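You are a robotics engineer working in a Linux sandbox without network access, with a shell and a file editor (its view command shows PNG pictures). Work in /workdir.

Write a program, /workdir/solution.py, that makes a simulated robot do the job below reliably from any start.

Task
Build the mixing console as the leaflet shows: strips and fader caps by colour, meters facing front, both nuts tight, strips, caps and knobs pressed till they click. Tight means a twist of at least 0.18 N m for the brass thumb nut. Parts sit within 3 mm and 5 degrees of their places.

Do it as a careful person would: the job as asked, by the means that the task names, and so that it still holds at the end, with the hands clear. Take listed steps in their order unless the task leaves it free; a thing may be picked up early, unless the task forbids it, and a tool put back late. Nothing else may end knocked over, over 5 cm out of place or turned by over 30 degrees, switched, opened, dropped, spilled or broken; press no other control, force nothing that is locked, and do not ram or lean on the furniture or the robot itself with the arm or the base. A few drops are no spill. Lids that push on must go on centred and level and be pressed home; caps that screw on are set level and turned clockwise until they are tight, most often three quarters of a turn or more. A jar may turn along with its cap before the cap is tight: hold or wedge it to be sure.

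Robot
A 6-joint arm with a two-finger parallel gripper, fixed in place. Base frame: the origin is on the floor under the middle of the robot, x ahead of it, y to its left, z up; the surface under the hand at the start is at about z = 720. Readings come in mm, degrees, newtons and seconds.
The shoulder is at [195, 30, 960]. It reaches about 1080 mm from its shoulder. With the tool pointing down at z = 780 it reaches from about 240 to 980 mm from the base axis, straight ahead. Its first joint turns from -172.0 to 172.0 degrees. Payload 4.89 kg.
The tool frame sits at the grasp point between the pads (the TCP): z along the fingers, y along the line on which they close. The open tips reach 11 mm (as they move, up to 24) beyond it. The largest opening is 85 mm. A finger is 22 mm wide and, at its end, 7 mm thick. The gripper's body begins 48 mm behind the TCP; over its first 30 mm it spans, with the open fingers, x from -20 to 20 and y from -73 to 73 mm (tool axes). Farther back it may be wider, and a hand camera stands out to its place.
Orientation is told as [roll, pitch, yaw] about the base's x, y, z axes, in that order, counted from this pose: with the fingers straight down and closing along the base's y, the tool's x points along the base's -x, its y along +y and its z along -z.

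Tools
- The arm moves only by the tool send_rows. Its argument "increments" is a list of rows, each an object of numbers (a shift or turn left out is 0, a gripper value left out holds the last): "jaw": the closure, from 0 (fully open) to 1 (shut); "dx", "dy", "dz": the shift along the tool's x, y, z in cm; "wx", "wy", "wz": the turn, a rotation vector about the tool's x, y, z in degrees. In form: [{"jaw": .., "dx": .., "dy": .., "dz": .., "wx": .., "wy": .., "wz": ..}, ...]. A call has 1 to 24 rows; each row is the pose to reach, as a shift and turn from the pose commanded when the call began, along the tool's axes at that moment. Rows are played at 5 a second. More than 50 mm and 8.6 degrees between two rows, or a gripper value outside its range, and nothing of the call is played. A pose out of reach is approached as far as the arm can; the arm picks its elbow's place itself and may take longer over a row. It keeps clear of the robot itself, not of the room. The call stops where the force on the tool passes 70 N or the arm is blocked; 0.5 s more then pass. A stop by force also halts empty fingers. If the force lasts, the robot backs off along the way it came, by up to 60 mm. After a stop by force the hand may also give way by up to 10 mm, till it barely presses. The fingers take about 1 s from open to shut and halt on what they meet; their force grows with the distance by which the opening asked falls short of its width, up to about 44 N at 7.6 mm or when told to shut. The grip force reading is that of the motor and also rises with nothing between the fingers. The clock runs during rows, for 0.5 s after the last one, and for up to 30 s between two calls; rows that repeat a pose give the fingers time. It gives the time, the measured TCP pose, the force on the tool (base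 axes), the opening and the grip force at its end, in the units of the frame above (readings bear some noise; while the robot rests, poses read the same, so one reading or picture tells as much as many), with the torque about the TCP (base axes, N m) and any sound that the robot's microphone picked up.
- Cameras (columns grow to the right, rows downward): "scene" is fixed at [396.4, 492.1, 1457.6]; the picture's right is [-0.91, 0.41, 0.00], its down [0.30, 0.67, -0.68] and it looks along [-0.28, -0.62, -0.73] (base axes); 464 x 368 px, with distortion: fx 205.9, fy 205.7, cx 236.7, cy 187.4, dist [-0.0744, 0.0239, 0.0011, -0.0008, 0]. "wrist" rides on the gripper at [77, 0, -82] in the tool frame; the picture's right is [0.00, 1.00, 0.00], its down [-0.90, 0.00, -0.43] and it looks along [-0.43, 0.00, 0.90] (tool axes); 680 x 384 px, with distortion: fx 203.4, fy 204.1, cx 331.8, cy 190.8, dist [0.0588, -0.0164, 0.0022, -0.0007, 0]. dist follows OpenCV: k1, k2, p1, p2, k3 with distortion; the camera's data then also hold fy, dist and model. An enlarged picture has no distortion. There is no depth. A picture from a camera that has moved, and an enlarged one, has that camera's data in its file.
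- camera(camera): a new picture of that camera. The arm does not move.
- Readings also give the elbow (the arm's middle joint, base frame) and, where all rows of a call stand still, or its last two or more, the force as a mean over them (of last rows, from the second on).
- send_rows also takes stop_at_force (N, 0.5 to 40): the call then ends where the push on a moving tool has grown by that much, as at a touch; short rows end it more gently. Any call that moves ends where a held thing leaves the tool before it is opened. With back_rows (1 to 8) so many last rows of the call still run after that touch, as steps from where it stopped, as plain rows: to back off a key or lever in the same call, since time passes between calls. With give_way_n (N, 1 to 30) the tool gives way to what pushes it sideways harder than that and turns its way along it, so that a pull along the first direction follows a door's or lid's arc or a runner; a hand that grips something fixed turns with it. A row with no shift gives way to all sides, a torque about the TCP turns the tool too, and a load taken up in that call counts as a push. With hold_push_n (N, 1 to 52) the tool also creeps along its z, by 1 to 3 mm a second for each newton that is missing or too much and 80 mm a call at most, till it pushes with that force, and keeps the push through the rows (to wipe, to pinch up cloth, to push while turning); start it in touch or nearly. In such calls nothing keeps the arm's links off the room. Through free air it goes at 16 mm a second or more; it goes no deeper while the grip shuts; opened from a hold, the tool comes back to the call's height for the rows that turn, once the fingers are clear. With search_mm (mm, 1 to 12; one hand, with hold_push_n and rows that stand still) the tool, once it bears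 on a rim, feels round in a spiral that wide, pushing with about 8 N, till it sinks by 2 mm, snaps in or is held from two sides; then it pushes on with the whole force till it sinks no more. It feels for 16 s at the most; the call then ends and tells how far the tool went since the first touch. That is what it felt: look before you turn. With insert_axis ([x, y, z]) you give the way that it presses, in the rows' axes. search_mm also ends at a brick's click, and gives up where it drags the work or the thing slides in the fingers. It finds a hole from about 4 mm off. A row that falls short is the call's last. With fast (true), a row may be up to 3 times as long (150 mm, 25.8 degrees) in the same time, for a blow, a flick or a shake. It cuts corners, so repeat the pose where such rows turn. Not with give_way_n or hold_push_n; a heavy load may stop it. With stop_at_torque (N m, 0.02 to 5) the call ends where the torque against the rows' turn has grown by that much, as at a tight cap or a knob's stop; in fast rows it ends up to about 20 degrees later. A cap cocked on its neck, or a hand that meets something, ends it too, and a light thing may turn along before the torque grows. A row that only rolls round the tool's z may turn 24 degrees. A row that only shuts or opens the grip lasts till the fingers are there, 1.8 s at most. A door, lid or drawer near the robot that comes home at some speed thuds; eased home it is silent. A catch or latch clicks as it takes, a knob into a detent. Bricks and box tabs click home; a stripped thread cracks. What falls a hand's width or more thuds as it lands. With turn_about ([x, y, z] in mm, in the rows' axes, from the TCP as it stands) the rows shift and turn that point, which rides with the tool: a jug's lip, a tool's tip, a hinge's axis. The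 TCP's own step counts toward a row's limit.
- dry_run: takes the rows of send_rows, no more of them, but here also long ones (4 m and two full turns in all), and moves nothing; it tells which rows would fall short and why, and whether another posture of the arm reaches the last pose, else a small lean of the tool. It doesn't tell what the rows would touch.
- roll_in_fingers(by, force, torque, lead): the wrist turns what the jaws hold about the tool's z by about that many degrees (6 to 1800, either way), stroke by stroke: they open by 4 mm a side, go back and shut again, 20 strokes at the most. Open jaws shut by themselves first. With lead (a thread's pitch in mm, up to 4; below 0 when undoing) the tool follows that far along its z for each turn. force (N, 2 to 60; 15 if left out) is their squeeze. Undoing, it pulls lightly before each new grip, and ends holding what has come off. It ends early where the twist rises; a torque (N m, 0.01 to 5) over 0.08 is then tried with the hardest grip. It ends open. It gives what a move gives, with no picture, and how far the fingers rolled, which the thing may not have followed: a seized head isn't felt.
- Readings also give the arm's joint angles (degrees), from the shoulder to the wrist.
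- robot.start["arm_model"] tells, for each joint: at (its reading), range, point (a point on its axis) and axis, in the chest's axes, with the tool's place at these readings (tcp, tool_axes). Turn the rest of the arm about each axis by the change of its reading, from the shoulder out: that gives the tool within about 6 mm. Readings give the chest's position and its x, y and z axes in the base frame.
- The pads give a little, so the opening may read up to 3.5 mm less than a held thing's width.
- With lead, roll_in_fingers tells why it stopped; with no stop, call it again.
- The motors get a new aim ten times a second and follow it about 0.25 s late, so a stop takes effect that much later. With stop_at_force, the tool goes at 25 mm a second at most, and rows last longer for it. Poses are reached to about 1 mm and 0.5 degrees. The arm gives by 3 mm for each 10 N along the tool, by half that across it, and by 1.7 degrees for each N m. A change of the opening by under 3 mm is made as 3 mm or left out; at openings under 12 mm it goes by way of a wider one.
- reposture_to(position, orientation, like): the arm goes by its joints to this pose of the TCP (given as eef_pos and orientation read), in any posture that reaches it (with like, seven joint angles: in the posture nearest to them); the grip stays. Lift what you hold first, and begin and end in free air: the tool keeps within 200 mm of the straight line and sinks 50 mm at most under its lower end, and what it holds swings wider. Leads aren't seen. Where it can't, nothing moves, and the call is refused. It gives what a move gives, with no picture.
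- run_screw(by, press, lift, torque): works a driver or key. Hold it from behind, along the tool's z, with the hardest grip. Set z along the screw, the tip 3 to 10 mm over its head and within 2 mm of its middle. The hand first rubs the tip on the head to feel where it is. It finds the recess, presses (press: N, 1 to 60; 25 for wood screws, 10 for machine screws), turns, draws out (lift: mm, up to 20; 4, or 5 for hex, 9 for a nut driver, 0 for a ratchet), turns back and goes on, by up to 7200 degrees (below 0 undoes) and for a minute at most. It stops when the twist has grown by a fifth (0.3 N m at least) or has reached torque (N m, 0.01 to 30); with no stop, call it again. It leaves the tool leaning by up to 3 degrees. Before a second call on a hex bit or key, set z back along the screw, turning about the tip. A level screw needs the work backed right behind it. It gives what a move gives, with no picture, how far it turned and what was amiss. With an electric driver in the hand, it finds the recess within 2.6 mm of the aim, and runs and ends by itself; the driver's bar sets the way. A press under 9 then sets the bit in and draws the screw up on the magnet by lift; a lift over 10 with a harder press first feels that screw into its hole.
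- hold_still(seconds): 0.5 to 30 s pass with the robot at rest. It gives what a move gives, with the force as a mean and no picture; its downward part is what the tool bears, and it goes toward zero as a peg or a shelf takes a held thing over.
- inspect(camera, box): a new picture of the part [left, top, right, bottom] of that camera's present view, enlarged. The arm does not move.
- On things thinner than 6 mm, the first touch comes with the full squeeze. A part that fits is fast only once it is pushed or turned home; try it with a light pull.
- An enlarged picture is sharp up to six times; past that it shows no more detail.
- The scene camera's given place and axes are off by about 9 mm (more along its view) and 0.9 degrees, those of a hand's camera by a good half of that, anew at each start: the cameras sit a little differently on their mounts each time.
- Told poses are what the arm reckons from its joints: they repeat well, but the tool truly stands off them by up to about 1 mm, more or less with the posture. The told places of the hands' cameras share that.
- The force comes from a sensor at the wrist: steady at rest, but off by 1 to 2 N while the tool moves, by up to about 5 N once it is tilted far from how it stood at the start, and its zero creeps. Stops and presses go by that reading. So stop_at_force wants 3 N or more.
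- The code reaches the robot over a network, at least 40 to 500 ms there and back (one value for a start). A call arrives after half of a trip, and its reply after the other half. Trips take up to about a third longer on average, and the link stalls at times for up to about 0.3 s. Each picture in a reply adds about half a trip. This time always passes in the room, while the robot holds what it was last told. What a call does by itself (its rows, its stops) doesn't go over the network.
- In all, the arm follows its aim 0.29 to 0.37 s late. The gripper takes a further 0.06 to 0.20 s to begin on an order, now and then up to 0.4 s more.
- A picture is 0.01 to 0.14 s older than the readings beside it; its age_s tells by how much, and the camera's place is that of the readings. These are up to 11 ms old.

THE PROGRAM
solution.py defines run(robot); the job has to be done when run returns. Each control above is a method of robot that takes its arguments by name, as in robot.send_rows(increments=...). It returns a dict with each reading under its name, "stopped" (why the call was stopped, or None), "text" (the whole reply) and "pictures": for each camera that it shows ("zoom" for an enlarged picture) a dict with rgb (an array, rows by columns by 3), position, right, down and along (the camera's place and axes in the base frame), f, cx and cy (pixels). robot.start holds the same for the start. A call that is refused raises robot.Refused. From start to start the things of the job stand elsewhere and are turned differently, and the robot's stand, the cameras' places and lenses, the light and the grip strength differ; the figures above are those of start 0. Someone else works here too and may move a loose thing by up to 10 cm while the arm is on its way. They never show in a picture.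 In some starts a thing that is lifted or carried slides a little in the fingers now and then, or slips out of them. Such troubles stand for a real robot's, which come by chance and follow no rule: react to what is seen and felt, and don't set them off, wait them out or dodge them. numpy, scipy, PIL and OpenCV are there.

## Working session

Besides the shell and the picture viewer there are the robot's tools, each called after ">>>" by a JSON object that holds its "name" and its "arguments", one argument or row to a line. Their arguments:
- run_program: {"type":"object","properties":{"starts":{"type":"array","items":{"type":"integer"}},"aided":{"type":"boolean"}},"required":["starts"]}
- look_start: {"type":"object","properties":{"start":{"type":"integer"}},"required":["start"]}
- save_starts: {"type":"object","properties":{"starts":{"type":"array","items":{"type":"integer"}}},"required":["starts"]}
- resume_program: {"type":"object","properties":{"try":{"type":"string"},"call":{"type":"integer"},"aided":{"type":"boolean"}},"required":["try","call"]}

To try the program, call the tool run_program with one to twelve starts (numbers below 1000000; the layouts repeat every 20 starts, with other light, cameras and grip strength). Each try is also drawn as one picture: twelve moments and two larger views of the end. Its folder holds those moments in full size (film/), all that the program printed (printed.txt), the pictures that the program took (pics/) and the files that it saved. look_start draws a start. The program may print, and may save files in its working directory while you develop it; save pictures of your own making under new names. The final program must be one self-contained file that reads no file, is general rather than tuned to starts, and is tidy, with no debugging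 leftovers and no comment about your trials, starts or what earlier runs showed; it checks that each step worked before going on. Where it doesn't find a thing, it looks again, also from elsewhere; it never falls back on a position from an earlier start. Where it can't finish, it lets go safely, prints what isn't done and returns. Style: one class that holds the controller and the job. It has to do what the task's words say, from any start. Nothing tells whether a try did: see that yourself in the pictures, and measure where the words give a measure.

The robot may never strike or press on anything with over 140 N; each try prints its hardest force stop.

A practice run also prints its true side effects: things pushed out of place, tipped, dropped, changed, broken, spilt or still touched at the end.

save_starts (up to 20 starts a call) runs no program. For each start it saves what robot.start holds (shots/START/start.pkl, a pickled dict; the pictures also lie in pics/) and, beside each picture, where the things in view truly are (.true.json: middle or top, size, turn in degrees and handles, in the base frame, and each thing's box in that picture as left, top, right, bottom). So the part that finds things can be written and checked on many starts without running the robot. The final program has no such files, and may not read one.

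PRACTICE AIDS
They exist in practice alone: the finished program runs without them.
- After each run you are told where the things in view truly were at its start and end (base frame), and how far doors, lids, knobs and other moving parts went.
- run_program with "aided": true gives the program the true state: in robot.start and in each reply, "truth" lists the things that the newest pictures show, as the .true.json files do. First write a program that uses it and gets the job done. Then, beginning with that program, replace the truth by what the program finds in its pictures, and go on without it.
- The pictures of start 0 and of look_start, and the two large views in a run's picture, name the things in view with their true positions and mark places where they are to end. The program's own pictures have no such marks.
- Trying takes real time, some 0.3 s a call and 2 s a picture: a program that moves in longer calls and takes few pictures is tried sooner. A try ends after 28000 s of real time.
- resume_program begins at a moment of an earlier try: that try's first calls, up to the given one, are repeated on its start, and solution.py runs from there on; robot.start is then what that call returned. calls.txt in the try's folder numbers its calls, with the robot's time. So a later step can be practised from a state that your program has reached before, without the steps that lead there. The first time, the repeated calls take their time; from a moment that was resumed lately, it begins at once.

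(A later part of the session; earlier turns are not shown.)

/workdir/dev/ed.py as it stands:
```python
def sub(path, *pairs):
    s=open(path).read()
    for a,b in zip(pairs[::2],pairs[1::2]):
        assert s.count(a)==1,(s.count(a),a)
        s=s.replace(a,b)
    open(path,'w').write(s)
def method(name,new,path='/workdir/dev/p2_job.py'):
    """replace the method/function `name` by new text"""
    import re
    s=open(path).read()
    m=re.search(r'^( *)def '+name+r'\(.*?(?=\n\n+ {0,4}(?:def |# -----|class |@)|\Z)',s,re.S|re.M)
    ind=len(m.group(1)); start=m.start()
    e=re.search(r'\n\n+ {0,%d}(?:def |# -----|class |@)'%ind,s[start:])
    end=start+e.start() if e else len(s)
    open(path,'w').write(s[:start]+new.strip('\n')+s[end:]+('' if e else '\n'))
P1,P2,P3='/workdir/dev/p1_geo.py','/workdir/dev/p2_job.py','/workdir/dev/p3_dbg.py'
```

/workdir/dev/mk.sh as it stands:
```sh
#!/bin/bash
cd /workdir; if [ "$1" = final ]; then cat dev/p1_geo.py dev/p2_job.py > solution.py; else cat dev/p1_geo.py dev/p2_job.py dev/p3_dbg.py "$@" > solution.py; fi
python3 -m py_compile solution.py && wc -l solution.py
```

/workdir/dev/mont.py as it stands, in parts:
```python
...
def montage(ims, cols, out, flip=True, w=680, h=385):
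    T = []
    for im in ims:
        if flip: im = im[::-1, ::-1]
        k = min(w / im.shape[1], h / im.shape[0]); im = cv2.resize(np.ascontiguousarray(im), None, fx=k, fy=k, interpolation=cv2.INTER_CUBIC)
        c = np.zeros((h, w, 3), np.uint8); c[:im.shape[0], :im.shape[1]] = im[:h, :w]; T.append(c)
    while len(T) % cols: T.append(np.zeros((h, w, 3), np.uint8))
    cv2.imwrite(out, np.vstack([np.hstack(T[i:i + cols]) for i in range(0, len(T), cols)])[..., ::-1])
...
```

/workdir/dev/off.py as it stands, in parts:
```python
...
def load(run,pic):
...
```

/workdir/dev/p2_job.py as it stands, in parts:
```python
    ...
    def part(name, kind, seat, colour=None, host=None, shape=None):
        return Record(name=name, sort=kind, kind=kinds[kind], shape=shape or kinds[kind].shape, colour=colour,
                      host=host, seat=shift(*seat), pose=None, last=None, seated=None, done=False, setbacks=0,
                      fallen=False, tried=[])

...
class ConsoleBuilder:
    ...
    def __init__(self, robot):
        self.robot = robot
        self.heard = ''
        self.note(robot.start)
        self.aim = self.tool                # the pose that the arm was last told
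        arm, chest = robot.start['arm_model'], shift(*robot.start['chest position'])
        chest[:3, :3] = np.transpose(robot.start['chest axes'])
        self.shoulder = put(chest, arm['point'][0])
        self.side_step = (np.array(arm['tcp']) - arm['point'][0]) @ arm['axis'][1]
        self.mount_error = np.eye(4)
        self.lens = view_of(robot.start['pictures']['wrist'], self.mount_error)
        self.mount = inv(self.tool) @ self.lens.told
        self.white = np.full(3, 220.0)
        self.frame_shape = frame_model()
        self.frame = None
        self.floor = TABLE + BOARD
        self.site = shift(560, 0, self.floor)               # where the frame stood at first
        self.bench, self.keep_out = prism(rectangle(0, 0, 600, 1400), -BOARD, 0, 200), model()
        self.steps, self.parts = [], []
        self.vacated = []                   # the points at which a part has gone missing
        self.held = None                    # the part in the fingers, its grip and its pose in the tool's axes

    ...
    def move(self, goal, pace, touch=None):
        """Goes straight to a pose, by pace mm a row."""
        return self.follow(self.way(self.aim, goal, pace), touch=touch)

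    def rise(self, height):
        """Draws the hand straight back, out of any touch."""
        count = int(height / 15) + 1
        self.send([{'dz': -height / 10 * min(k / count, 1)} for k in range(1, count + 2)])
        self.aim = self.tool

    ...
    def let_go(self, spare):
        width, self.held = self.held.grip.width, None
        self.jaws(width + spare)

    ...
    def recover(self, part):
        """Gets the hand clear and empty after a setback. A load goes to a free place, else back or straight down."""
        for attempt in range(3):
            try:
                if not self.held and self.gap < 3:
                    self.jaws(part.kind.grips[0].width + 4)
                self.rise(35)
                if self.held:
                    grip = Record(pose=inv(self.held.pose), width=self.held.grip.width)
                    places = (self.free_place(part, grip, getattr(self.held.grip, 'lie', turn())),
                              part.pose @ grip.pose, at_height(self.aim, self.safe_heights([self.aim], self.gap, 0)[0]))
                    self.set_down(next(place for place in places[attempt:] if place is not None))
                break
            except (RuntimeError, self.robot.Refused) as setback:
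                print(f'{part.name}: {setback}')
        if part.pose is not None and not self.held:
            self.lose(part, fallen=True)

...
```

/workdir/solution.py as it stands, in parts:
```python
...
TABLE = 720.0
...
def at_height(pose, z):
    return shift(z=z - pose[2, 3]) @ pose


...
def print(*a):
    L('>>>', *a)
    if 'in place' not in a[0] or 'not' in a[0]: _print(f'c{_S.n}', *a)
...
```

```bash
cd /workdir; python3 - <<'E'
import sys; sys.path.insert(0,'dev')
from ed import *
s=open(P2).read()
s=s.replace("except (RuntimeError, self.robot.Refused) as","except self.troubles as")
open(P2,'w').write(s)
sub(P2,"""        self.robot = robot
""","""        self.robot = robot
        self.troubles = (RuntimeError, ValueError, robot.Refused)
""")
method('build','''
    def withdraw(self):
        """Leaves the hand empty and clear. A load is lowered till it touches before it is let go."""
        if self.held:
            self.move(at_height(self.aim, TABLE), pace=3, touch=4)
            self.let_go(6)
        self.rise(60)

    def build(self):
        for stages in ((self.get_bearings, self.work), (self.withdraw,)):
            try:
                for stage in stages:
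                    stage()
            except self.troubles as trouble:
                print(f'stopped: {trouble}')
        undone = [part.name for part in self.parts if not part.done] if self.parts else ['everything']
        print(f'not done: {", ".join(undone)}' if undone else 'the console is built')
''')
E
tail -30 dev/p2_job.py; dev/mk.sh final; awk 'length>120' solution.py
```

```text
            try:
                self.assemble(part)
                print(f'{part.name}: in place')
                if len(waiting) == 1:
                    self.review([part for part in self.parts if part.done])
            except self.troubles as setback:
                print(f'{part.name}: {setback}')
                part.setbacks += 1
                self.recover(part)

    def withdraw(self):
        """Leaves the hand empty and clear. A load is lowered till it touches before it is let go."""
        if self.held:
            self.move(at_height(self.aim, TABLE), pace=3, touch=4)
            self.let_go(6)
        self.rise(60)

    def build(self):
        for stages in ((self.get_bearings, self.work), (self.withdraw,)):
            try:
                for stage in stages:
                    stage()
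            except self.troubles as trouble:
                print(f'stopped: {trouble}')
        undone = [part.name for part in self.parts if not part.done] if self.parts else ['everything']
        print(f'not done: {", ".join(undone)}' if undone else 'the console is built')


def run(robot):
    ConsoleBuilder(robot).build()
1616 solution.py
```

>>> {"name": "run_program", "arguments": {
  "starts": [62,63,64,65,66,67,68,69,70,71,72,73]
}}

```text
start 62: the program ran to its end; ended at 1026 s after 345 calls; force stops 0; side effects: none; picture: runs/025_start62/film.png
truly, at the start (base frame, mm): meter bridge middle [697.0, -408.0, 769.0], turned -90.0 degrees; red channel strip middle [587.0, 165.0, 770.0], turned -90.0 degrees; yellow channel strip middle [599.0, 65.0, 770.0], turned -90.0 degrees; green channel strip middle [587.0, 265.0, 770.0], turned -90.0 degrees; blue channel strip middle [599.0, 115.0, 770.0], turned -90.0 degrees; white main strip middle [587.0, 215.0, 769.0], turned -90.0 degrees; brass thumb nut middle [632.0, -345.0, 755.0], turned -90.0 degrees; brass thumb nut middle [632.0, -415.0, 755.0], turned -90.0 degrees; red fader cap middle [515.0, -405.0, 754.0], turned -102.0 degrees; yellow fader cap middle [515.0, -305.0, 754.0], turned -96.0 degrees; green fader cap middle [515.0, -505.0, 754.0], turned -90.0 degrees; blue fader cap middle [515.0, -355.0, 754.0], turned -84.0 degrees; white fader cap middle [515.0, -455.0, 754.0], turned -78.0 degrees; gain knob middle [575.0, -310.0, 755.0], turned -90.0 degrees; gain knob middle [575.0, -360.0, 755.0], turned -40.0 degrees; gain knob middle [575.0, -410.0, 755.0], turned 10.0 degrees
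truly, at the end (base frame, mm): meter bridge middle [648.0, -120.0, 807.0], turned -90.0 degrees; red channel strip middle [573.0, -28.0, 784.0], turned -90.0 degrees; yellow channel strip middle [573.0, -74.0, 784.0], turned -90.0 degrees; green channel strip middle [573.0, -120.0, 784.0], turned -90.0 degrees; blue channel strip middle [573.0, -166.0, 784.0], turned -90.0 degrees; white main strip middle [574.0, -212.0, 783.0], turned -90.0 degrees; brass thumb nut middle [650.0, -12.0, 799.0], turned -116.0 degrees; brass thumb nut middle [651.0, -228.0, 799.0], turned -117.0 degrees; red fader cap middle [536.0, -28.0, 802.0], turned -89.0 degrees; yellow fader cap middle [536.0, -74.0, 802.0], turned -90.0 degrees; green fader cap middle [536.0, -120.0, 802.0], turned -90.0 degrees; blue fader cap middle [536.0, -166.0, 802.0], turned -90.0 degrees; white fader cap middle [537.0, -212.0, 802.0], turned -90.0 degrees; gain knob middle [606.0, -166.0, 803.0], turned -90.0 degrees; gain knob middle [606.0, -74.0, 803.0], turned -90.0 degrees; gain knob middle [606.0, -28.0, 803.0], turned -89.0 degrees
yellow strip: in place
blue strip: in place
red strip: in place
white strip: in place
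green strip: in place
meter bridge: in place
left nut: in place
right nut: in place
yellow fader cap: in place
blue fader cap: in place
red fader cap: in place
white fader cap: in place
green fader cap: in place
knob of the blue strip: in place
knob of the yellow strip: in place
knob of the red strip: in place
knob of the green strip: in place
the console is built

start 63: the program ran to its end; ended at 869 s after 347 calls; force stops 0; side effects: none; picture: runs/025_start63/film.png
truly, at the start (base frame, mm): meter bridge middle [597.0, -508.0, 769.0], turned -90.0 degrees; red channel strip middle [487.0, 65.0, 770.0], turned -90.0 degrees; yellow channel strip middle [499.0, -35.0, 770.0], turned -90.0 degrees; green channel strip middle [487.0, 165.0, 770.0], turned -90.0 degrees; blue channel strip middle [499.0, 15.0, 770.0], turned -90.0 degrees; white main strip middle [487.0, 115.0, 769.0], turned -90.0 degrees; brass thumb nut middle [532.0, -445.0, 755.0], turned -90.0 degrees; brass thumb nut middle [532.0, -515.0, 755.0], turned -90.0 degrees; red fader cap middle [415.0, -505.0, 754.0], turned -102.0 degrees; yellow fader cap middle [415.0, -405.0, 754.0], turned -96.0 degrees; green fader cap middle [415.0, -605.0, 754.0], turned -90.0 degrees; blue fader cap middle [415.0, -455.0, 754.0], turned -84.0 degrees; white fader cap middle [415.0, -555.0, 754.0], turned -78.0 degrees; gain knob middle [475.0, -410.0, 755.0], turned -90.0 degrees; gain knob middle [475.0, -460.0, 755.0], turned -40.0 degrees; gain knob middle [475.0, -510.0, 755.0], turned 10.0 degrees
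truly, at the end (base frame, mm): meter bridge middle [547.0, -219.0, 807.0], turned -89.0 degrees; red channel strip middle [473.0, -128.0, 784.0], turned -90.0 degrees; yellow channel strip middle [473.0, -174.0, 784.0], turned -90.0 degrees; green channel strip middle [473.0, -220.0, 784.0], turned -90.0 degrees; blue channel strip middle [474.0, -266.0, 784.0], turned -90.0 degrees; white main strip middle [474.0, -312.0, 783.0], turned -90.0 degrees; brass thumb nut middle [551.0, -327.0, 799.0], turned -116.0 degrees; brass thumb nut middle [550.0, -111.0, 799.0], turned -122.0 degrees; red fader cap middle [436.0, -128.0, 802.0], turned -90.0 degrees; yellow fader cap middle [436.0, -174.0, 802.0], turned -90.0 degrees; green fader cap middle [436.0, -220.0, 802.0], turned -90.0 degrees; blue fader cap middle [437.0, -266.0, 802.0], turned -90.0 degrees; white fader cap middle [437.0, -312.0, 802.0], turned -89.0 degrees; gain knob middle [507.0, -266.0, 803.0], turned -89.0 degrees; gain knob middle [506.0, -220.0, 803.0], turned -90.0 degrees; gain knob middle [506.0, -128.0, 803.0], turned -89.0 degrees
yellow strip: in place
blue strip: in place
red strip: in place
white strip: in place
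green strip: in place
meter bridge: in place
right nut: in place
left nut: in place
yellow fader cap: in place
blue fader cap: in place
red fader cap: in place
white fader cap: in place
green fader cap: in place
knob of the blue strip: in place
knob of the green strip: in place
knob of the red strip: in place
knob of the yellow strip: in place
the console is built

start 64: the program ran to its end; ended at 957 s after 351 calls; force stops 0; side effects: none; picture: runs/025_start64/film.png
truly, at the start (base frame, mm): meter bridge middle [647.0, -558.0, 769.0], turned -90.0 degrees; red channel strip middle [537.0, 15.0, 770.0], turned -90.0 degrees; yellow channel strip middle [549.0, -85.0, 770.0], turned -90.0 degrees; green channel strip middle [537.0, 115.0, 770.0], turned -90.0 degrees; blue channel strip middle [549.0, -35.0, 770.0], turned -90.0 degrees; white main strip middle [537.0, 65.0, 769.0], turned -90.0 degrees; brass thumb nut middle [582.0, -495.0, 755.0], turned -90.0 degrees; brass thumb nut middle [582.0, -565.0, 755.0], turned -90.0 degrees; red fader cap middle [465.0, -555.0, 754.0], turned -102.0 degrees; yellow fader cap middle [465.0, -455.0, 754.0], turned -96.0 degrees; green fader cap middle [465.0, -655.0, 754.0], turned -90.0 degrees; blue fader cap middle [465.0, -505.0, 754.0], turned -84.0 degrees; white fader cap middle [465.0, -605.0, 754.0], turned -78.0 degrees; gain knob middle [525.0, -460.0, 755.0], turned -90.0 degrees; gain knob middle [525.0, -510.0, 755.0], turned -40.0 degrees; gain knob middle [525.0, -560.0, 755.0], turned 10.0 degrees
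truly, at the end (base frame, mm): meter bridge middle [598.0, -270.0, 807.0], turned -90.0 degrees; red channel strip middle [523.0, -178.0, 784.0], turned -90.0 degrees; yellow channel strip middle [523.0, -224.0, 784.0], turned -90.0 degrees; green channel strip middle [523.0, -270.0, 784.0], turned -90.0 degrees; blue channel strip middle [523.0, -316.0, 784.0], turned -90.0 degrees; white main strip middle [523.0, -362.0, 783.0], turned -90.0 degrees; brass thumb nut middle [600.0, -378.0, 799.0], turned -115.0 degrees; brass thumb nut middle [600.0, -162.0, 799.0], turned -116.0 degrees; red fader cap middle [486.0, -178.0, 802.0], turned -90.0 degrees; yellow fader cap middle [486.0, -224.0, 802.0], turned -90.0 degrees; green fader cap middle [486.0, -270.0, 802.0], turned -90.0 degrees; blue fader cap middle [486.0, -316.0, 802.0], turned -90.0 degrees; white fader cap middle [486.0, -362.0, 802.0], turned -89.0 degrees; gain knob middle [556.0, -316.0, 803.0], turned -90.0 degrees; gain knob middle [556.0, -224.0, 803.0], turned -90.0 degrees; gain knob middle [556.0, -178.0, 803.0], turned -90.0 degrees
yellow strip: in place
blue strip: in place
red strip: in place
white strip: in place
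green strip: in place
meter bridge: in place
right nut: in place
left nut: in place
yellow fader cap: in place
blue fader cap: in place
red fader cap: in place
white fader cap: in place
green fader cap: in place
knob of the blue strip: in place
knob of the yellow strip: in place
knob of the red strip: in place
knob of the green strip: in place
the console is built

start 65: the program ran to its end; ended at 875 s after 343 calls; force stops 0; side effects: none; picture: runs/025_start65/film.png
truly, at the start (base frame, mm): meter bridge middle [647.0, -558.0, 769.0], turned -90.0 degrees; red channel strip middle [537.0, 15.0, 770.0], turned -90.0 degrees; yellow channel strip middle [549.0, -85.0, 770.0], turned -90.0 degrees; green channel strip middle [537.0, 115.0, 770.0], turned -90.0 degrees; blue channel strip middle [549.0, -35.0, 770.0], turned -90.0 degrees; white main strip middle [537.0, 65.0, 769.0], turned -90.0 degrees; brass thumb nut middle [582.0, -495.0, 755.0], turned -90.0 degrees; brass thumb nut middle [582.0, -565.0, 755.0], turned -90.0 degrees; red fader cap middle [465.0, -555.0, 754.0], turned -102.0 degrees; yellow fader cap middle [465.0, -455.0, 754.0], turned -96.0 degrees; green fader cap middle [465.0, -655.0, 754.0], turned -90.0 degrees; blue fader cap middle [465.0, -505.0, 754.0], turned -84.0 degrees; white fader cap middle [465.0, -605.0, 754.0], turned -78.0 degrees; gain knob middle [525.0, -460.0, 755.0], turned -90.0 degrees; gain knob middle [525.0, -510.0, 755.0], turned -40.0 degrees; gain knob middle [525.0, -560.0, 755.0], turned 10.0 degrees
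truly, at the end (base frame, mm): meter bridge middle [598.0, -270.0, 807.0], turned -90.0 degrees; red channel strip middle [523.0, -178.0, 784.0], turned -90.0 degrees; yellow channel strip middle [523.0, -224.0, 784.0], turned -90.0 degrees; green channel strip middle [523.0, -270.0, 784.0], turned -90.0 degrees; blue channel strip middle [523.0, -316.0, 784.0], turned -90.0 degrees; white main strip middle [524.0, -362.0, 783.0], turned -89.0 degrees; brass thumb nut middle [600.0, -162.0, 799.0], turned -109.0 degrees; brass thumb nut middle [601.0, -378.0, 799.0], turned -112.0 degrees; red fader cap middle [486.0, -178.0, 802.0], turned -90.0 degrees; yellow fader cap middle [486.0, -224.0, 802.0], turned -90.0 degrees; green fader cap middle [486.0, -270.0, 802.0], turned -89.0 degrees; blue fader cap middle [486.0, -316.0, 802.0], turned -90.0 degrees; white fader cap middle [487.0, -362.0, 802.0], turned -90.0 degrees; gain knob middle [556.0, -316.0, 803.0], turned -89.0 degrees; gain knob middle [556.0, -270.0, 803.0], turned -89.0 degrees; gain knob middle [556.0, -178.0, 803.0], turned -90.0 degrees
yellow strip: in place
blue strip: in place
red strip: in place
white strip: in place
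green strip: in place
meter bridge: in place
left nut: in place
right nut: in place
yellow fader cap: in place
blue fader cap: in place
red fader cap: in place
white fader cap: in place
green fader cap: in place
knob of the blue strip: in place
knob of the green strip: in place
knob of the red strip: in place
knob of the yellow strip: in place
the console is built

start 66: the program ran to its end; ended at 1114 s after 411 calls; force stops 0; side effects: none; picture: runs/025_start66/film.png
truly, at the start (base frame, mm): meter bridge middle [697.0, -508.0, 769.0], turned -90.0 degrees; red channel strip middle [587.0, 65.0, 770.0], turned -90.0 degrees; yellow channel strip middle [599.0, -35.0, 770.0], turned -90.0 degrees; green channel strip middle [587.0, 165.0, 770.0], turned -90.0 degrees; blue channel strip middle [599.0, 15.0, 770.0], turned -90.0 degrees; white main strip middle [587.0, 115.0, 769.0], turned -90.0 degrees; brass thumb nut middle [632.0, -445.0, 755.0], turned -90.0 degrees; brass thumb nut middle [632.0, -515.0, 755.0], turned -90.0 degrees; red fader cap middle [515.0, -505.0, 754.0], turned -102.0 degrees; yellow fader cap middle [515.0, -405.0, 754.0], turned -96.0 degrees; green fader cap middle [515.0, -605.0, 754.0], turned -90.0 degrees; blue fader cap middle [515.0, -455.0, 754.0], turned -84.0 degrees; white fader cap middle [515.0, -555.0, 754.0], turned -78.0 degrees; gain knob middle [575.0, -410.0, 755.0], turned -90.0 degrees; gain knob middle [575.0, -460.0, 755.0], turned -40.0 degrees; gain knob middle [575.0, -510.0, 755.0], turned 10.0 degrees
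truly, at the end (base frame, mm): meter bridge middle [647.0, -221.0, 807.0], turned -90.0 degrees; red channel strip middle [573.0, -128.0, 784.0], turned -90.0 degrees; yellow channel strip middle [573.0, -174.0, 784.0], turned -90.0 degrees; green channel strip middle [573.0, -220.0, 784.0], turned -90.0 degrees; blue channel strip middle [573.0, -266.0, 784.0], turned -90.0 degrees; white main strip middle [573.0, -312.0, 783.0], turned -90.0 degrees; brass thumb nut middle [650.0, -328.0, 799.0], turned -114.0 degrees; brass thumb nut middle [649.0, -112.0, 799.0], turned -119.0 degrees; red fader cap middle [536.0, -128.0, 802.0], turned -90.0 degrees; yellow fader cap middle [536.0, -174.0, 802.0], turned -90.0 degrees; green fader cap middle [536.0, -220.0, 802.0], turned -90.0 degrees; blue fader cap middle [536.0, -266.0, 802.0], turned -90.0 degrees; white fader cap middle [536.0, -312.0, 802.0], turned -90.0 degrees; gain knob middle [606.0, -266.0, 803.0], turned -89.0 degrees; gain knob middle [606.0, -174.0, 803.0], turned -89.0 degrees; gain knob middle [606.0, -128.0, 803.0], turned -89.0 degrees
yellow strip: in place
blue strip: it slipped out of the fingers
blue strip: in place
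red strip: in place
white strip: in place
green strip: in place
meter bridge: in place
right nut: in place
left nut: in place
yellow fader cap: in place
blue fader cap: in place
red fader cap: in place
white fader cap: in place
green fader cap: in place
knob of the blue strip: in place
knob of the yellow strip: in place
knob of the red strip: in place
knob of the green strip: in place
the console is built

start 67: the program ran to its end; ended at 876 s after 348 calls; force stops 0; side effects: none; picture: runs/025_start67/film.png
truly, at the start (base frame, mm): meter bridge middle [597.0, -508.0, 769.0], turned -90.0 degrees; red channel strip middle [487.0, 65.0, 770.0], turned -90.0 degrees; yellow channel strip middle [499.0, -35.0, 770.0], turned -90.0 degrees; green channel strip middle [487.0, 165.0, 770.0], turned -90.0 degrees; blue channel strip middle [499.0, 15.0, 770.0], turned -90.0 degrees; white main strip middle [487.0, 115.0, 769.0], turned -90.0 degrees; brass thumb nut middle [532.0, -445.0, 755.0], turned -90.0 degrees; brass thumb nut middle [532.0, -515.0, 755.0], turned -90.0 degrees; red fader cap middle [415.0, -505.0, 754.0], turned -102.0 degrees; yellow fader cap middle [415.0, -405.0, 754.0], turned -96.0 degrees; green fader cap middle [415.0, -605.0, 754.0], turned -90.0 degrees; blue fader cap middle [415.0, -455.0, 754.0], turned -84.0 degrees; white fader cap middle [415.0, -555.0, 754.0], turned -78.0 degrees; gain knob middle [475.0, -410.0, 755.0], turned -90.0 degrees; gain knob middle [475.0, -460.0, 755.0], turned -40.0 degrees; gain knob middle [475.0, -510.0, 755.0], turned 10.0 degrees
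truly, at the end (base frame, mm): meter bridge middle [547.0, -220.0, 807.0], turned -89.0 degrees; red channel strip middle [473.0, -128.0, 784.0], turned -90.0 degrees; yellow channel strip middle [473.0, -174.0, 784.0], turned -90.0 degrees; green channel strip middle [473.0, -220.0, 784.0], turned -90.0 degrees; blue channel strip middle [473.0, -266.0, 784.0], turned -90.0 degrees; white main strip middle [473.0, -312.0, 783.0], turned -90.0 degrees; brass thumb nut middle [550.0, -328.0, 799.0], turned -115.0 degrees; brass thumb nut middle [550.0, -112.0, 799.0], turned -116.0 degrees; red fader cap middle [436.0, -128.0, 802.0], turned -90.0 degrees; yellow fader cap middle [436.0, -174.0, 802.0], turned -90.0 degrees; green fader cap middle [436.0, -220.0, 802.0], turned -90.0 degrees; blue fader cap middle [436.0, -266.0, 802.0], turned -90.0 degrees; white fader cap middle [436.0, -312.0, 802.0], turned -90.0 degrees; gain knob middle [506.0, -266.0, 803.0], turned -89.0 degrees; gain knob middle [506.0, -220.0, 803.0], turned -89.0 degrees; gain knob middle [506.0, -128.0, 803.0], turned -87.0 degrees
yellow strip: in place
blue strip: in place
red strip: in place
white strip: in place
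green strip: in place
meter bridge: in place
right nut: in place
left nut: in place
yellow fader cap: in place
blue fader cap: in place
red fader cap: in place
white fader cap: in place
green fader cap: in place
knob of the blue strip: in place
knob of the green strip: in place
knob of the red strip: in place
knob of the yellow strip: in place
the console is built

start 68: the program ran to its end; ended at 922 s after 383 calls; force stops 0; side effects: none; picture: runs/025_start68/film.png
truly, at the start (base frame, mm): meter bridge middle [597.0, -558.0, 769.0], turned -90.0 degrees; red channel strip middle [487.0, 15.0, 770.0], turned -90.0 degrees; yellow channel strip middle [499.0, -85.0, 770.0], turned -90.0 degrees; green channel strip middle [487.0, 115.0, 770.0], turned -90.0 degrees; blue channel strip middle [499.0, -35.0, 770.0], turned -90.0 degrees; white main strip middle [487.0, 65.0, 769.0], turned -90.0 degrees; brass thumb nut middle [532.0, -495.0, 755.0], turned -90.0 degrees; brass thumb nut middle [532.0, -565.0, 755.0], turned -90.0 degrees; red fader cap middle [415.0, -555.0, 754.0], turned -102.0 degrees; yellow fader cap middle [415.0, -455.0, 754.0], turned -96.0 degrees; green fader cap middle [415.0, -655.0, 754.0], turned -90.0 degrees; blue fader cap middle [415.0, -505.0, 754.0], turned -84.0 degrees; white fader cap middle [415.0, -605.0, 754.0], turned -78.0 degrees; gain knob middle [475.0, -460.0, 755.0], turned -90.0 degrees; gain knob middle [475.0, -510.0, 755.0], turned -40.0 degrees; gain knob middle [475.0, -560.0, 755.0], turned 10.0 degrees
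truly, at the end (base frame, mm): meter bridge middle [547.0, -271.0, 807.0], turned -90.0 degrees; red channel strip middle [473.0, -178.0, 784.0], turned -90.0 degrees; yellow channel strip middle [473.0, -224.0, 784.0], turned -90.0 degrees; green channel strip middle [473.0, -270.0, 784.0], turned -90.0 degrees; blue channel strip middle [473.0, -316.0, 784.0], turned -90.0 degrees; white main strip middle [473.0, -362.0, 783.0], turned -90.0 degrees; brass thumb nut middle [550.0, -162.0, 799.0], turned -120.0 degrees; brass thumb nut middle [550.0, -378.0, 799.0], turned -118.0 degrees; red fader cap middle [436.0, -178.0, 802.0], turned -90.0 degrees; yellow fader cap middle [436.0, -224.0, 802.0], turned -90.0 degrees; green fader cap middle [436.0, -270.0, 802.0], turned -90.0 degrees; blue fader cap middle [436.0, -316.0, 802.0], turned -90.0 degrees; white fader cap middle [436.0, -362.0, 802.0], turned -90.0 degrees; gain knob middle [506.0, -316.0, 803.0], turned -90.0 degrees; gain knob middle [506.0, -178.0, 803.0], turned -90.0 degrees; gain knob middle [506.0, -224.0, 803.0], turned -90.0 degrees
yellow strip: in place
blue strip: in place
red strip: in place
white strip: in place
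green strip: in place
meter bridge: in place
left nut: in place
right nut: in place
yellow fader cap: in place
blue fader cap: in place
red fader cap: in place
white fader cap: in place
green fader cap: in place
knob of the blue strip: in place
knob of the red strip: in place
knob of the yellow strip: in place
knob of the green strip: in place
the console is built

start 69: the program ran to its end; ended at 107 s after 58 calls; force stops 0; side effects: none; picture: runs/025_start69/film.png
truly, at the start (base frame, mm): meter bridge middle [697.0, -458.0, 769.0], turned -90.0 degrees; red channel strip middle [587.0, 115.0, 770.0], turned -90.0 degrees; yellow channel strip middle [599.0, 15.0, 770.0], turned -90.0 degrees; green channel strip middle [587.0, 215.0, 770.0], turned -90.0 degrees; blue channel strip middle [599.0, 65.0, 770.0], turned -90.0 degrees; white main strip middle [587.0, 165.0, 769.0], turned -90.0 degrees; brass thumb nut middle [632.0, -395.0, 755.0], turned -90.0 degrees; brass thumb nut middle [632.0, -465.0, 755.0], turned -90.0 degrees; red fader cap middle [515.0, -455.0, 754.0], turned -102.0 degrees; yellow fader cap middle [515.0, -355.0, 754.0], turned -96.0 degrees; green fader cap middle [515.0, -555.0, 754.0], turned -90.0 degrees; blue fader cap middle [515.0, -405.0, 754.0], turned -84.0 degrees; white fader cap middle [515.0, -505.0, 754.0], turned -78.0 degrees; gain knob middle [575.0, -360.0, 755.0], turned -90.0 degrees; gain knob middle [575.0, -410.0, 755.0], turned -40.0 degrees; gain knob middle [575.0, -460.0, 755.0], turned 10.0 degrees
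truly, at the end (base frame, mm): meter bridge middle [697.0, -458.0, 769.0], turned -90.0 degrees; red channel strip middle [587.0, 115.0, 770.0], turned -90.0 degrees; yellow channel strip middle [599.0, 15.0, 770.0], turned -90.0 degrees; green channel strip middle [587.0, 215.0, 770.0], turned -90.0 degrees; blue channel strip middle [599.0, 65.0, 770.0], turned -90.0 degrees; white main strip middle [587.0, 165.0, 769.0], turned -90.0 degrees; brass thumb nut middle [632.0, -395.0, 755.0], turned -90.0 degrees; brass thumb nut middle [632.0, -465.0, 755.0], turned -90.0 degrees; red fader cap middle [515.0, -455.0, 754.0], turned -102.0 degrees; yellow fader cap middle [515.0, -355.0, 754.0], turned -96.0 degrees; green fader cap middle [515.0, -555.0, 754.0], turned -90.0 degrees; blue fader cap middle [515.0, -405.0, 754.0], turned -84.0 degrees; white fader cap middle [515.0, -505.0, 754.0], turned -78.0 degrees; gain knob middle [575.0, -360.0, 755.0], turned -90.0 degrees; gain knob middle [575.0, -410.0, 755.0], turned -40.0 degrees; gain knob middle [575.0, -460.0, 755.0], turned 10.0 degrees
console frame: the views of the console frame do not agree
console frame: the views of the console frame do not agree
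console frame: the views of the console frame do not agree
stopped: the console frame cannot be measured
not done: everything

start 70: the program ran to its end; ended at 936 s after 349 calls; force stops 0; side effects: none; picture: runs/025_start70/film.png
truly, at the start (base frame, mm): meter bridge middle [797.0, -458.0, 769.0], turned -90.0 degrees; red channel strip middle [687.0, 115.0, 770.0], turned -90.0 degrees; yellow channel strip middle [699.0, 15.0, 770.0], turned -90.0 degrees; green channel strip middle [687.0, 215.0, 770.0], turned -90.0 degrees; blue channel strip middle [699.0, 65.0, 770.0], turned -90.0 degrees; white main strip middle [687.0, 165.0, 769.0], turned -90.0 degrees; brass thumb nut middle [732.0, -395.0, 755.0], turned -90.0 degrees; red fader cap middle [615.0, -455.0, 754.0], turned -102.0 degrees; yellow fader cap middle [615.0, -355.0, 754.0], turned -96.0 degrees; green fader cap middle [615.0, -555.0, 754.0], turned -90.0 degrees; blue fader cap middle [615.0, -405.0, 754.0], turned -84.0 degrees; white fader cap middle [615.0, -505.0, 754.0], turned -78.0 degrees; gain knob middle [675.0, -360.0, 755.0], turned -90.0 degrees; gain knob middle [675.0, -410.0, 755.0], turned -40.0 degrees; gain knob middle [675.0, -510.0, 755.0], turned 60.0 degrees; console frame middle [680.0, -170.0, 778.0], turned -90.0 degrees
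truly, at the end (base frame, mm): meter bridge middle [748.0, -171.0, 807.0], turned -90.0 degrees; red channel strip middle [673.0, -78.0, 784.0], turned -90.0 degrees; yellow channel strip middle [673.0, -124.0, 784.0], turned -90.0 degrees; green channel strip middle [673.0, -170.0, 784.0], turned -90.0 degrees; blue channel strip middle [673.0, -216.0, 784.0], turned -90.0 degrees; white main strip middle [673.0, -262.0, 783.0], turned -90.0 degrees; brass thumb nut middle [750.0, -278.0, 799.0], turned -119.0 degrees; brass thumb nut middle [750.0, -62.0, 799.0], turned -115.0 degrees; red fader cap middle [636.0, -78.0, 802.0], turned -90.0 degrees; yellow fader cap middle [636.0, -124.0, 802.0], turned -90.0 degrees; green fader cap middle [636.0, -170.0, 802.0], turned -90.0 degrees; blue fader cap middle [636.0, -216.0, 802.0], turned -90.0 degrees; white fader cap middle [636.0, -262.0, 802.0], turned -90.0 degrees; gain knob middle [706.0, -216.0, 803.0], turned -89.0 degrees; gain knob middle [706.0, -170.0, 803.0], turned -89.0 degrees; gain knob middle [706.0, -78.0, 803.0], turned -90.0 degrees
truly, parts that move: badge press plunger slides from 0 (shut) to 31 (open) mm: -0 at the start, -0 to -0 on the way, -0 at the end; badge die slide slides from 0 (shut) to 100 (open) mm: 0 at the start, 0 to 0 on the way, 0 at the end
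yellow strip: in place
blue strip: in place
red strip: in place
white strip: in place
green strip: in place
meter bridge: in place
right nut: in place
left nut: in place
yellow fader cap: in place
blue fader cap: in place
red fader cap: in place
white fader cap: in place
green fader cap: in place
knob of the blue strip: in place
knob of the green strip: in place
knob of the red strip: in place
knob of the yellow strip: in place
the console is built

start 71: the program ran to its end; ended at 944 s after 350 calls; force stops 0; side effects: none; picture: runs/025_start71/film.png
truly, at the start (base frame, mm): meter bridge middle [797.0, -508.0, 769.0], turned -90.0 degrees; red channel strip middle [687.0, 65.0, 770.0], turned -90.0 degrees; yellow channel strip middle [699.0, -35.0, 770.0], turned -90.0 degrees; green channel strip middle [687.0, 165.0, 770.0], turned -90.0 degrees; blue channel strip middle [699.0, 15.0, 770.0], turned -90.0 degrees; white main strip middle [687.0, 115.0, 769.0], turned -90.0 degrees; brass thumb nut middle [732.0, -445.0, 755.0], turned -90.0 degrees; brass thumb nut middle [732.0, -515.0, 755.0], turned -90.0 degrees; red fader cap middle [615.0, -505.0, 754.0], turned -102.0 degrees; yellow fader cap middle [615.0, -405.0, 754.0], turned -96.0 degrees; green fader cap middle [615.0, -605.0, 754.0], turned -90.0 degrees; blue fader cap middle [615.0, -455.0, 754.0], turned -84.0 degrees; white fader cap middle [615.0, -555.0, 754.0], turned -78.0 degrees; gain knob middle [675.0, -410.0, 755.0], turned -90.0 degrees; gain knob middle [675.0, -460.0, 755.0], turned -40.0 degrees; gain knob middle [675.0, -510.0, 755.0], turned 10.0 degrees
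truly, at the end (base frame, mm): meter bridge middle [746.0, -221.0, 807.0], turned -90.0 degrees; red channel strip middle [673.0, -128.0, 784.0], turned -90.0 degrees; yellow channel strip middle [673.0, -174.0, 784.0], turned -90.0 degrees; green channel strip middle [673.0, -220.0, 784.0], turned -90.0 degrees; blue channel strip middle [673.0, -266.0, 784.0], turned -90.0 degrees; white main strip middle [673.0, -312.0, 783.0], turned -90.0 degrees; brass thumb nut middle [750.0, -112.0, 799.0], turned -120.0 degrees; brass thumb nut middle [750.0, -328.0, 799.0], turned -120.0 degrees; red fader cap middle [636.0, -128.0, 802.0], turned -90.0 degrees; yellow fader cap middle [636.0, -174.0, 802.0], turned -90.0 degrees; green fader cap middle [636.0, -220.0, 802.0], turned -90.0 degrees; blue fader cap middle [636.0, -266.0, 802.0], turned -90.0 degrees; white fader cap middle [636.0, -312.0, 802.0], turned -90.0 degrees; gain knob middle [706.0, -266.0, 803.0], turned -89.0 degrees; gain knob middle [706.0, -128.0, 803.0], turned -90.0 degrees; gain knob middle [706.0, -174.0, 803.0], turned -90.0 degrees
yellow strip: in place
blue strip: in place
red strip: in place
white strip: in place
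green strip: in place
meter bridge: in place
left nut: in place
right nut: in place
yellow fader cap: in place
blue fader cap: in place
red fader cap: in place
white fader cap: in place
green fader cap: in place
knob of the blue strip: in place
knob of the red strip: in place
knob of the yellow strip: in place
knob of the green strip: in place
the console is built

start 72: the program ran to its end; ended at 926 s after 372 calls; force stops 0; side effects: none; picture: runs/025_start72/film.png
truly, at the start (base frame, mm): meter bridge middle [797.0, -408.0, 769.0], turned -90.0 degrees; red channel strip middle [687.0, 165.0, 770.0], turned -90.0 degrees; yellow channel strip middle [699.0, 65.0, 770.0], turned -90.0 degrees; green channel strip middle [687.0, 265.0, 770.0], turned -90.0 degrees; blue channel strip middle [699.0, 115.0, 770.0], turned -90.0 degrees; white main strip middle [687.0, 215.0, 769.0], turned -90.0 degrees; brass thumb nut middle [732.0, -345.0, 755.0], turned -90.0 degrees; brass thumb nut middle [732.0, -415.0, 755.0], turned -90.0 degrees; red fader cap middle [615.0, -405.0, 754.0], turned -102.0 degrees; yellow fader cap middle [615.0, -305.0, 754.0], turned -96.0 degrees; green fader cap middle [615.0, -505.0, 754.0], turned -90.0 degrees; blue fader cap middle [615.0, -355.0, 754.0], turned -84.0 degrees; white fader cap middle [615.0, -455.0, 754.0], turned -78.0 degrees; gain knob middle [675.0, -310.0, 755.0], turned -90.0 degrees; gain knob middle [675.0, -360.0, 755.0], turned -40.0 degrees; gain knob middle [675.0, -410.0, 755.0], turned 10.0 degrees
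truly, at the end (base frame, mm): meter bridge middle [748.0, -120.0, 807.0], turned -90.0 degrees; red channel strip middle [673.0, -28.0, 784.0], turned -90.0 degrees; yellow channel strip middle [673.0, -74.0, 784.0], turned -90.0 degrees; green channel strip middle [673.0, -120.0, 784.0], turned -90.0 degrees; blue channel strip middle [673.0, -166.0, 784.0], turned -90.0 degrees; white main strip middle [673.0, -212.0, 783.0], turned -90.0 degrees; brass thumb nut middle [750.0, -228.0, 799.0], turned -111.0 degrees; brass thumb nut middle [750.0, -12.0, 799.0], turned -110.0 degrees; red fader cap middle [636.0, -28.0, 802.0], turned -90.0 degrees; yellow fader cap middle [636.0, -74.0, 802.0], turned -90.0 degrees; green fader cap middle [636.0, -120.0, 802.0], turned -90.0 degrees; blue fader cap middle [636.0, -166.0, 802.0], turned -90.0 degrees; white fader cap middle [636.0, -212.0, 802.0], turned -90.0 degrees; gain knob middle [706.0, -166.0, 803.0], turned -89.0 degrees; gain knob middle [706.0, -120.0, 803.0], turned -89.0 degrees; gain knob middle [706.0, -28.0, 803.0], turned -90.0 degrees
yellow strip: it slipped out of the fingers
yellow strip: in place
blue strip: in place
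red strip: in place
white strip: in place
green strip: in place
meter bridge: in place
right nut: in place
left nut: in place
yellow fader cap: in place
blue fader cap: in place
red fader cap: in place
white fader cap: in place
green fader cap: in place
knob of the blue strip: in place
knob of the green strip: in place
knob of the red strip: in place
knob of the yellow strip: in place
the console is built

start 73: the program ran to its end; ended at 1029 s after 364 calls; force stops 0; side effects: none; picture: runs/025_start73/film.png
truly, at the start (base frame, mm): meter bridge middle [597.0, -558.0, 769.0], turned -90.0 degrees; red channel strip middle [487.0, 15.0, 770.0], turned -90.0 degrees; yellow channel strip middle [499.0, -85.0, 770.0], turned -90.0 degrees; green channel strip middle [487.0, 115.0, 770.0], turned -90.0 degrees; blue channel strip middle [499.0, -35.0, 770.0], turned -90.0 degrees; white main strip middle [487.0, 65.0, 769.0], turned -90.0 degrees; brass thumb nut middle [532.0, -495.0, 755.0], turned -90.0 degrees; brass thumb nut middle [532.0, -565.0, 755.0], turned -90.0 degrees; red fader cap middle [415.0, -555.0, 754.0], turned -102.0 degrees; yellow fader cap middle [415.0, -455.0, 754.0], turned -96.0 degrees; green fader cap middle [415.0, -655.0, 754.0], turned -90.0 degrees; blue fader cap middle [415.0, -505.0, 754.0], turned -84.0 degrees; white fader cap middle [415.0, -605.0, 754.0], turned -78.0 degrees; gain knob middle [475.0, -460.0, 755.0], turned -90.0 degrees; gain knob middle [475.0, -510.0, 755.0], turned -40.0 degrees; gain knob middle [475.0, -560.0, 755.0], turned 10.0 degrees
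truly, at the end (base frame, mm): meter bridge middle [548.0, -270.0, 807.0], turned -90.0 degrees; red channel strip middle [473.0, -178.0, 784.0], turned -90.0 degrees; yellow channel strip middle [473.0, -224.0, 784.0], turned -90.0 degrees; green channel strip middle [473.0, -270.0, 784.0], turned -90.0 degrees; blue channel strip middle [474.0, -316.0, 784.0], turned -90.0 degrees; white main strip middle [474.0, -362.0, 783.0], turned -90.0 degrees; brass thumb nut middle [551.0, -378.0, 799.0], turned -118.0 degrees; brass thumb nut middle [550.0, -162.0, 799.0], turned -118.0 degrees; red fader cap middle [436.0, -178.0, 802.0], turned -90.0 degrees; yellow fader cap middle [436.0, -224.0, 802.0], turned -90.0 degrees; green fader cap middle [436.0, -270.0, 802.0], turned -90.0 degrees; blue fader cap middle [437.0, -316.0, 802.0], turned -90.0 degrees; white fader cap middle [437.0, -362.0, 802.0], turned -90.0 degrees; gain knob middle [507.0, -316.0, 803.0], turned -89.0 degrees; gain knob middle [506.0, -224.0, 803.0], turned -89.0 degrees; gain knob middle [506.0, -178.0, 803.0], turned -90.0 degrees
yellow strip: in place
blue strip: in place
red strip: in place
white strip: in place
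green strip: in place
meter bridge: in place
right nut: in place
left nut: in place
yellow fader cap: in place
blue fader cap: in place
red fader cap: in place
white fader cap: in place
green fader cap: in place
knob of the blue strip: in place
knob of the yellow strip: in place
knob of the red strip: in place
knob of the green strip: in place
the console is built
```

```bash
cd /workdir; cp solution.py dev/solution_run025.py; ls runs/025_start69 runs/025_start69/pics | head -60; cat dev/mont.py; cat dev/off.py
```

```text
runs/025_start69:
calls.txt
film
film.png
pics
printed.txt
solution.py

runs/025_start69/pics:
000_scene.json
000_scene.png
000_wrist.json
000_wrist.png
002_zoom.json
002_zoom.png
006_zoom.json
006_zoom.png
008_zoom.json
008_zoom.png
011_zoom.json
011_zoom.png
013_zoom.json
013_zoom.png
016_zoom.json
016_zoom.png
019_zoom.json
019_zoom.png
021_zoom.json
021_zoom.png
024_zoom.json
024_zoom.png
026_zoom.json
026_zoom.png
030_zoom.json
030_zoom.png
032_zoom.json
032_zoom.png
035_zoom.json
035_zoom.png
038_zoom.json
038_zoom.png
040_zoom.json
040_zoom.png
043_zoom.json
043_zoom.png
045_zoom.json
045_zoom.png
048_zoom.json
048_zoom.png
050_zoom.json
050_zoom.png
054_zoom.json
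054_zoom.png
056_zoom.json
056_zoom.png
059_zoom.json
059_zoom.png
062_zoom.json
062_zoom.png
064_zoom.json
import sys, pickle, cv2, numpy as np
def load(d, n):
    r = pickle.load(open(f'{d}/{n}.pkl', 'rb')); return list(r['pictures'].values())[0]
def montage(ims, cols, out, flip=True, w=680, h=385):
    T = []
    for im in ims:
        if flip: im = im[::-1, ::-1]
        k = min(w / im.shape[1], h / im.shape[0]); im = cv2.resize(np.ascontiguousarray(im), None, fx=k, fy=k, interpolation=cv2.INTER_CUBIC)
        c = np.zeros((h, w, 3), np.uint8); c[:im.shape[0], :im.shape[1]] = im[:h, :w]; T.append(c)
    while len(T) % cols: T.append(np.zeros((h, w, 3), np.uint8))
    cv2.imwrite(out, np.vstack([np.hstack(T[i:i + cols]) for i in range(0, len(T), cols)])[..., ::-1])
if __name__ == '__main__':
    d, cols, out = sys.argv[1], int(sys.argv[2]), sys.argv[3]
    montage([load(d, n)['rgb'] for n in sys.argv[4:]], cols, out)
import sys, pickle, glob, types
src=open('/workdir/dev/p1_geo.py').read()+open('/workdir/dev/p2_job.py').read()
exec(compile(src,'sol','exec'),globals())
sys.path.insert(0,'/workdir/dev')
from mont import montage
np.set_printoptions(precision=2,suppress=True,linewidth=200)
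_start=pickle.load(open('/workdir/shots/0/start.pkl','rb'))
def S6(T): return None if T is None else np.r_[T[:3,3], six_of(turn(z=-heading(T))@T)[3:5], heading(T)].round(2).tolist()
def load(run,pic):
    d=pickle.load(open(glob.glob(f'/workdir/runs/{run}*/v{pic:03d}.pkl')[0],'rb'))
    b=ConsoleBuilder(types.SimpleNamespace(start=_start))
    b.tool=b.aim=d['tool']; b.gap=d['gap']; b.frame=d['frame']; b.floor=d['floor']; b.white=d['white']; b.mount_error=inv(d['told'])@d['pose']
    if b.frame is not None: b.site=b.frame; b.bench,b.keep_out=bench_model(),keep_out_model()
    if d['parts']:
        b.steps=steps_of(['red','yellow','green','blue','white']); b.parts=[p for s in b.steps for p in s]
        for p in b.parts: p.pose,p.seated=d['parts'][p.name]
    b.P={p.name:p for p in b.parts}
    if d['held']:
        p=b.P[d['held'][0]]; g=min(p.kind.grips,key=lambda g:sum(apart(inv(g.pose),d['held'][1])))
        b.held=Record(part=p,pose=d['held'][1],grip=g,spin=0,slid=False)
    rgb=d['rgb'].astype(np.float32)
    v=Record(rgb=rgb,tone=np.sqrt(rgb+8),told=d['told'],pose=d['pose'],blurred={},screens=(),f=d['f'],dist=None,centre=d['centre'],size=np.array(rgb.shape[1::-1]))
    return b,v
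def draw(view,items=(),k=2):
    im=cv2.resize((255*(view.rgb/255)**.7).astype(np.uint8),None,fx=k,fy=k,interpolation=cv2.INTER_CUBIC)
    for shape,pose,screens in items:
        e=showing(view,shape,pose,screens)
        if len(e):
            f=match(view,e,pose,.8); px=project(view,put(pose,e[:,:3]))[0]
            for p,m,s,g in zip(px,f.miss,f.sure,f.grain):
                cv2.circle(im,tuple(int(round(((a+.5)*k-.5)*16)) for a in p),26,(0,255,255) if s>.3 and abs(m)<max(.4,.7*g) else (255,0,255) if s>.3 else (255,128,0),-1,cv2.LINE_AA,4)
    return im
def sheet(ims,cols=2,out='/tmp/a.png',k=1.1):
    montage([cv2.resize(i,None,fx=k/2,fy=k/2,interpolation=cv2.INTER_AREA) for i in ims],cols,out,w=int(680*k),h=int(385*k))
def everything(b,v):
    it=[(p.shape,p.pose,b.screens(p)) for p in b.standing()]
    if b.frame is not None: it.append((b.frame_shape,b.frame,b.hand_solids()+[s for p in b.standing() for s in solids_at(p.pose,p.shape)]))
    if b.held: it.append((b.held.part.shape,b.tool@b.held.pose,b.screens(b.held.part)))
    return it
if __name__=='__main__':
    raw=sys.argv[1]=='raw'; a=sys.argv[1+raw:]; ims=[]
    for n in a[1:]:
        b,v=load(a[0],int(n)); ims.append(draw(v,() if raw else everything(b,v)))
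    sheet(ims,2 if len(ims)<7 else 3,k=1.1 if len(ims)<7 else .8)
```

View /workdir/runs/025_start69/film.png

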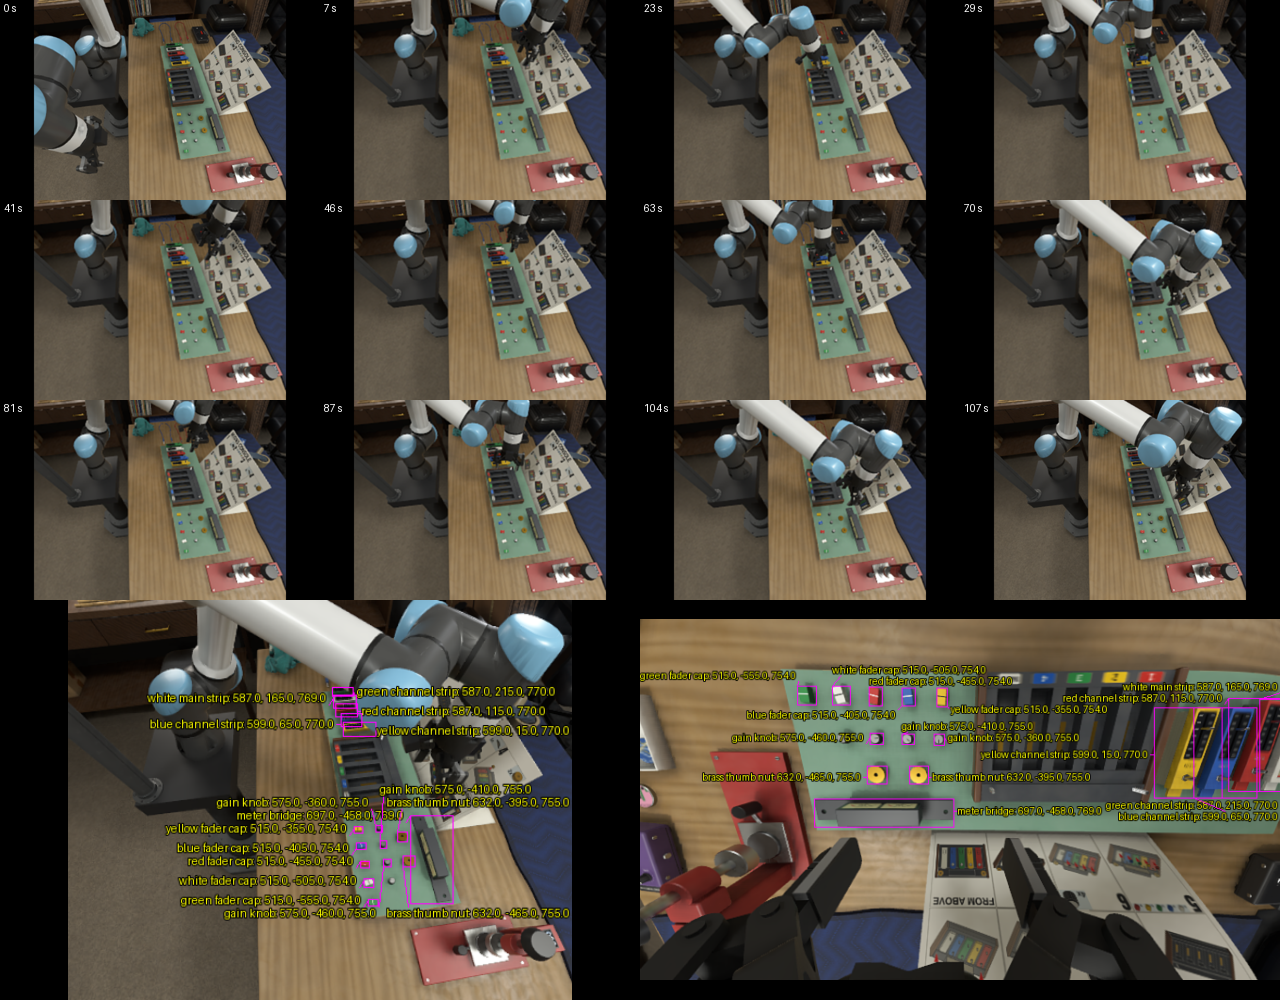

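```bash
cd /workdir; head -14 runs/025_start69/calls.txt | cut -c1-150; cat runs/025_start69/pics/002_zoom.json; cat > /tmp/t69.py <<'E'
import sys,json; sys.path.insert(0,'/workdir/dev')
from off import *
from PIL import Image
def pic(run,n):
    d=json.load(open(f'/workdir/runs/{run}/pics/{n:03d}_zoom.json')); d['rgb']=np.array(Image.open(f'/workdir/runs/{run}/pics/{n:03d}_zoom.png').convert('RGB')); return d
if __name__=='__main__':
    ims=[pic('025_start69',n)['rgb'] for n in (2,6,8,11)]
    montage(ims,2,'/tmp/a.png')
E
python3 /tmp/t69.py
```

```text
1 4.5 s send_rows
2 4.7 s inspect
3 7.5 s send_rows
4 9.3 s send_rows
5 9.6 s inspect
6 12.1 s send_rows
7 12.3 s inspect
8 15.1 s send_rows
9 15.3 s inspect
10 18.6 s send_rows
11 18.9 s inspect
12 23.4 s send_rows
13 23.6 s inspect
14 28.5 s send_rows
{"position": [541.0, -150.4, 1167.7], "right": [0.0022, 1.0, 0.0035], "down": [0.9588, -0.0032, 0.2843], "along": [0.2843, 0.0027, -0.9588], "f": 303.9, "cx": 341.0, "cy": 275.4, "age_s": 0.129}
```

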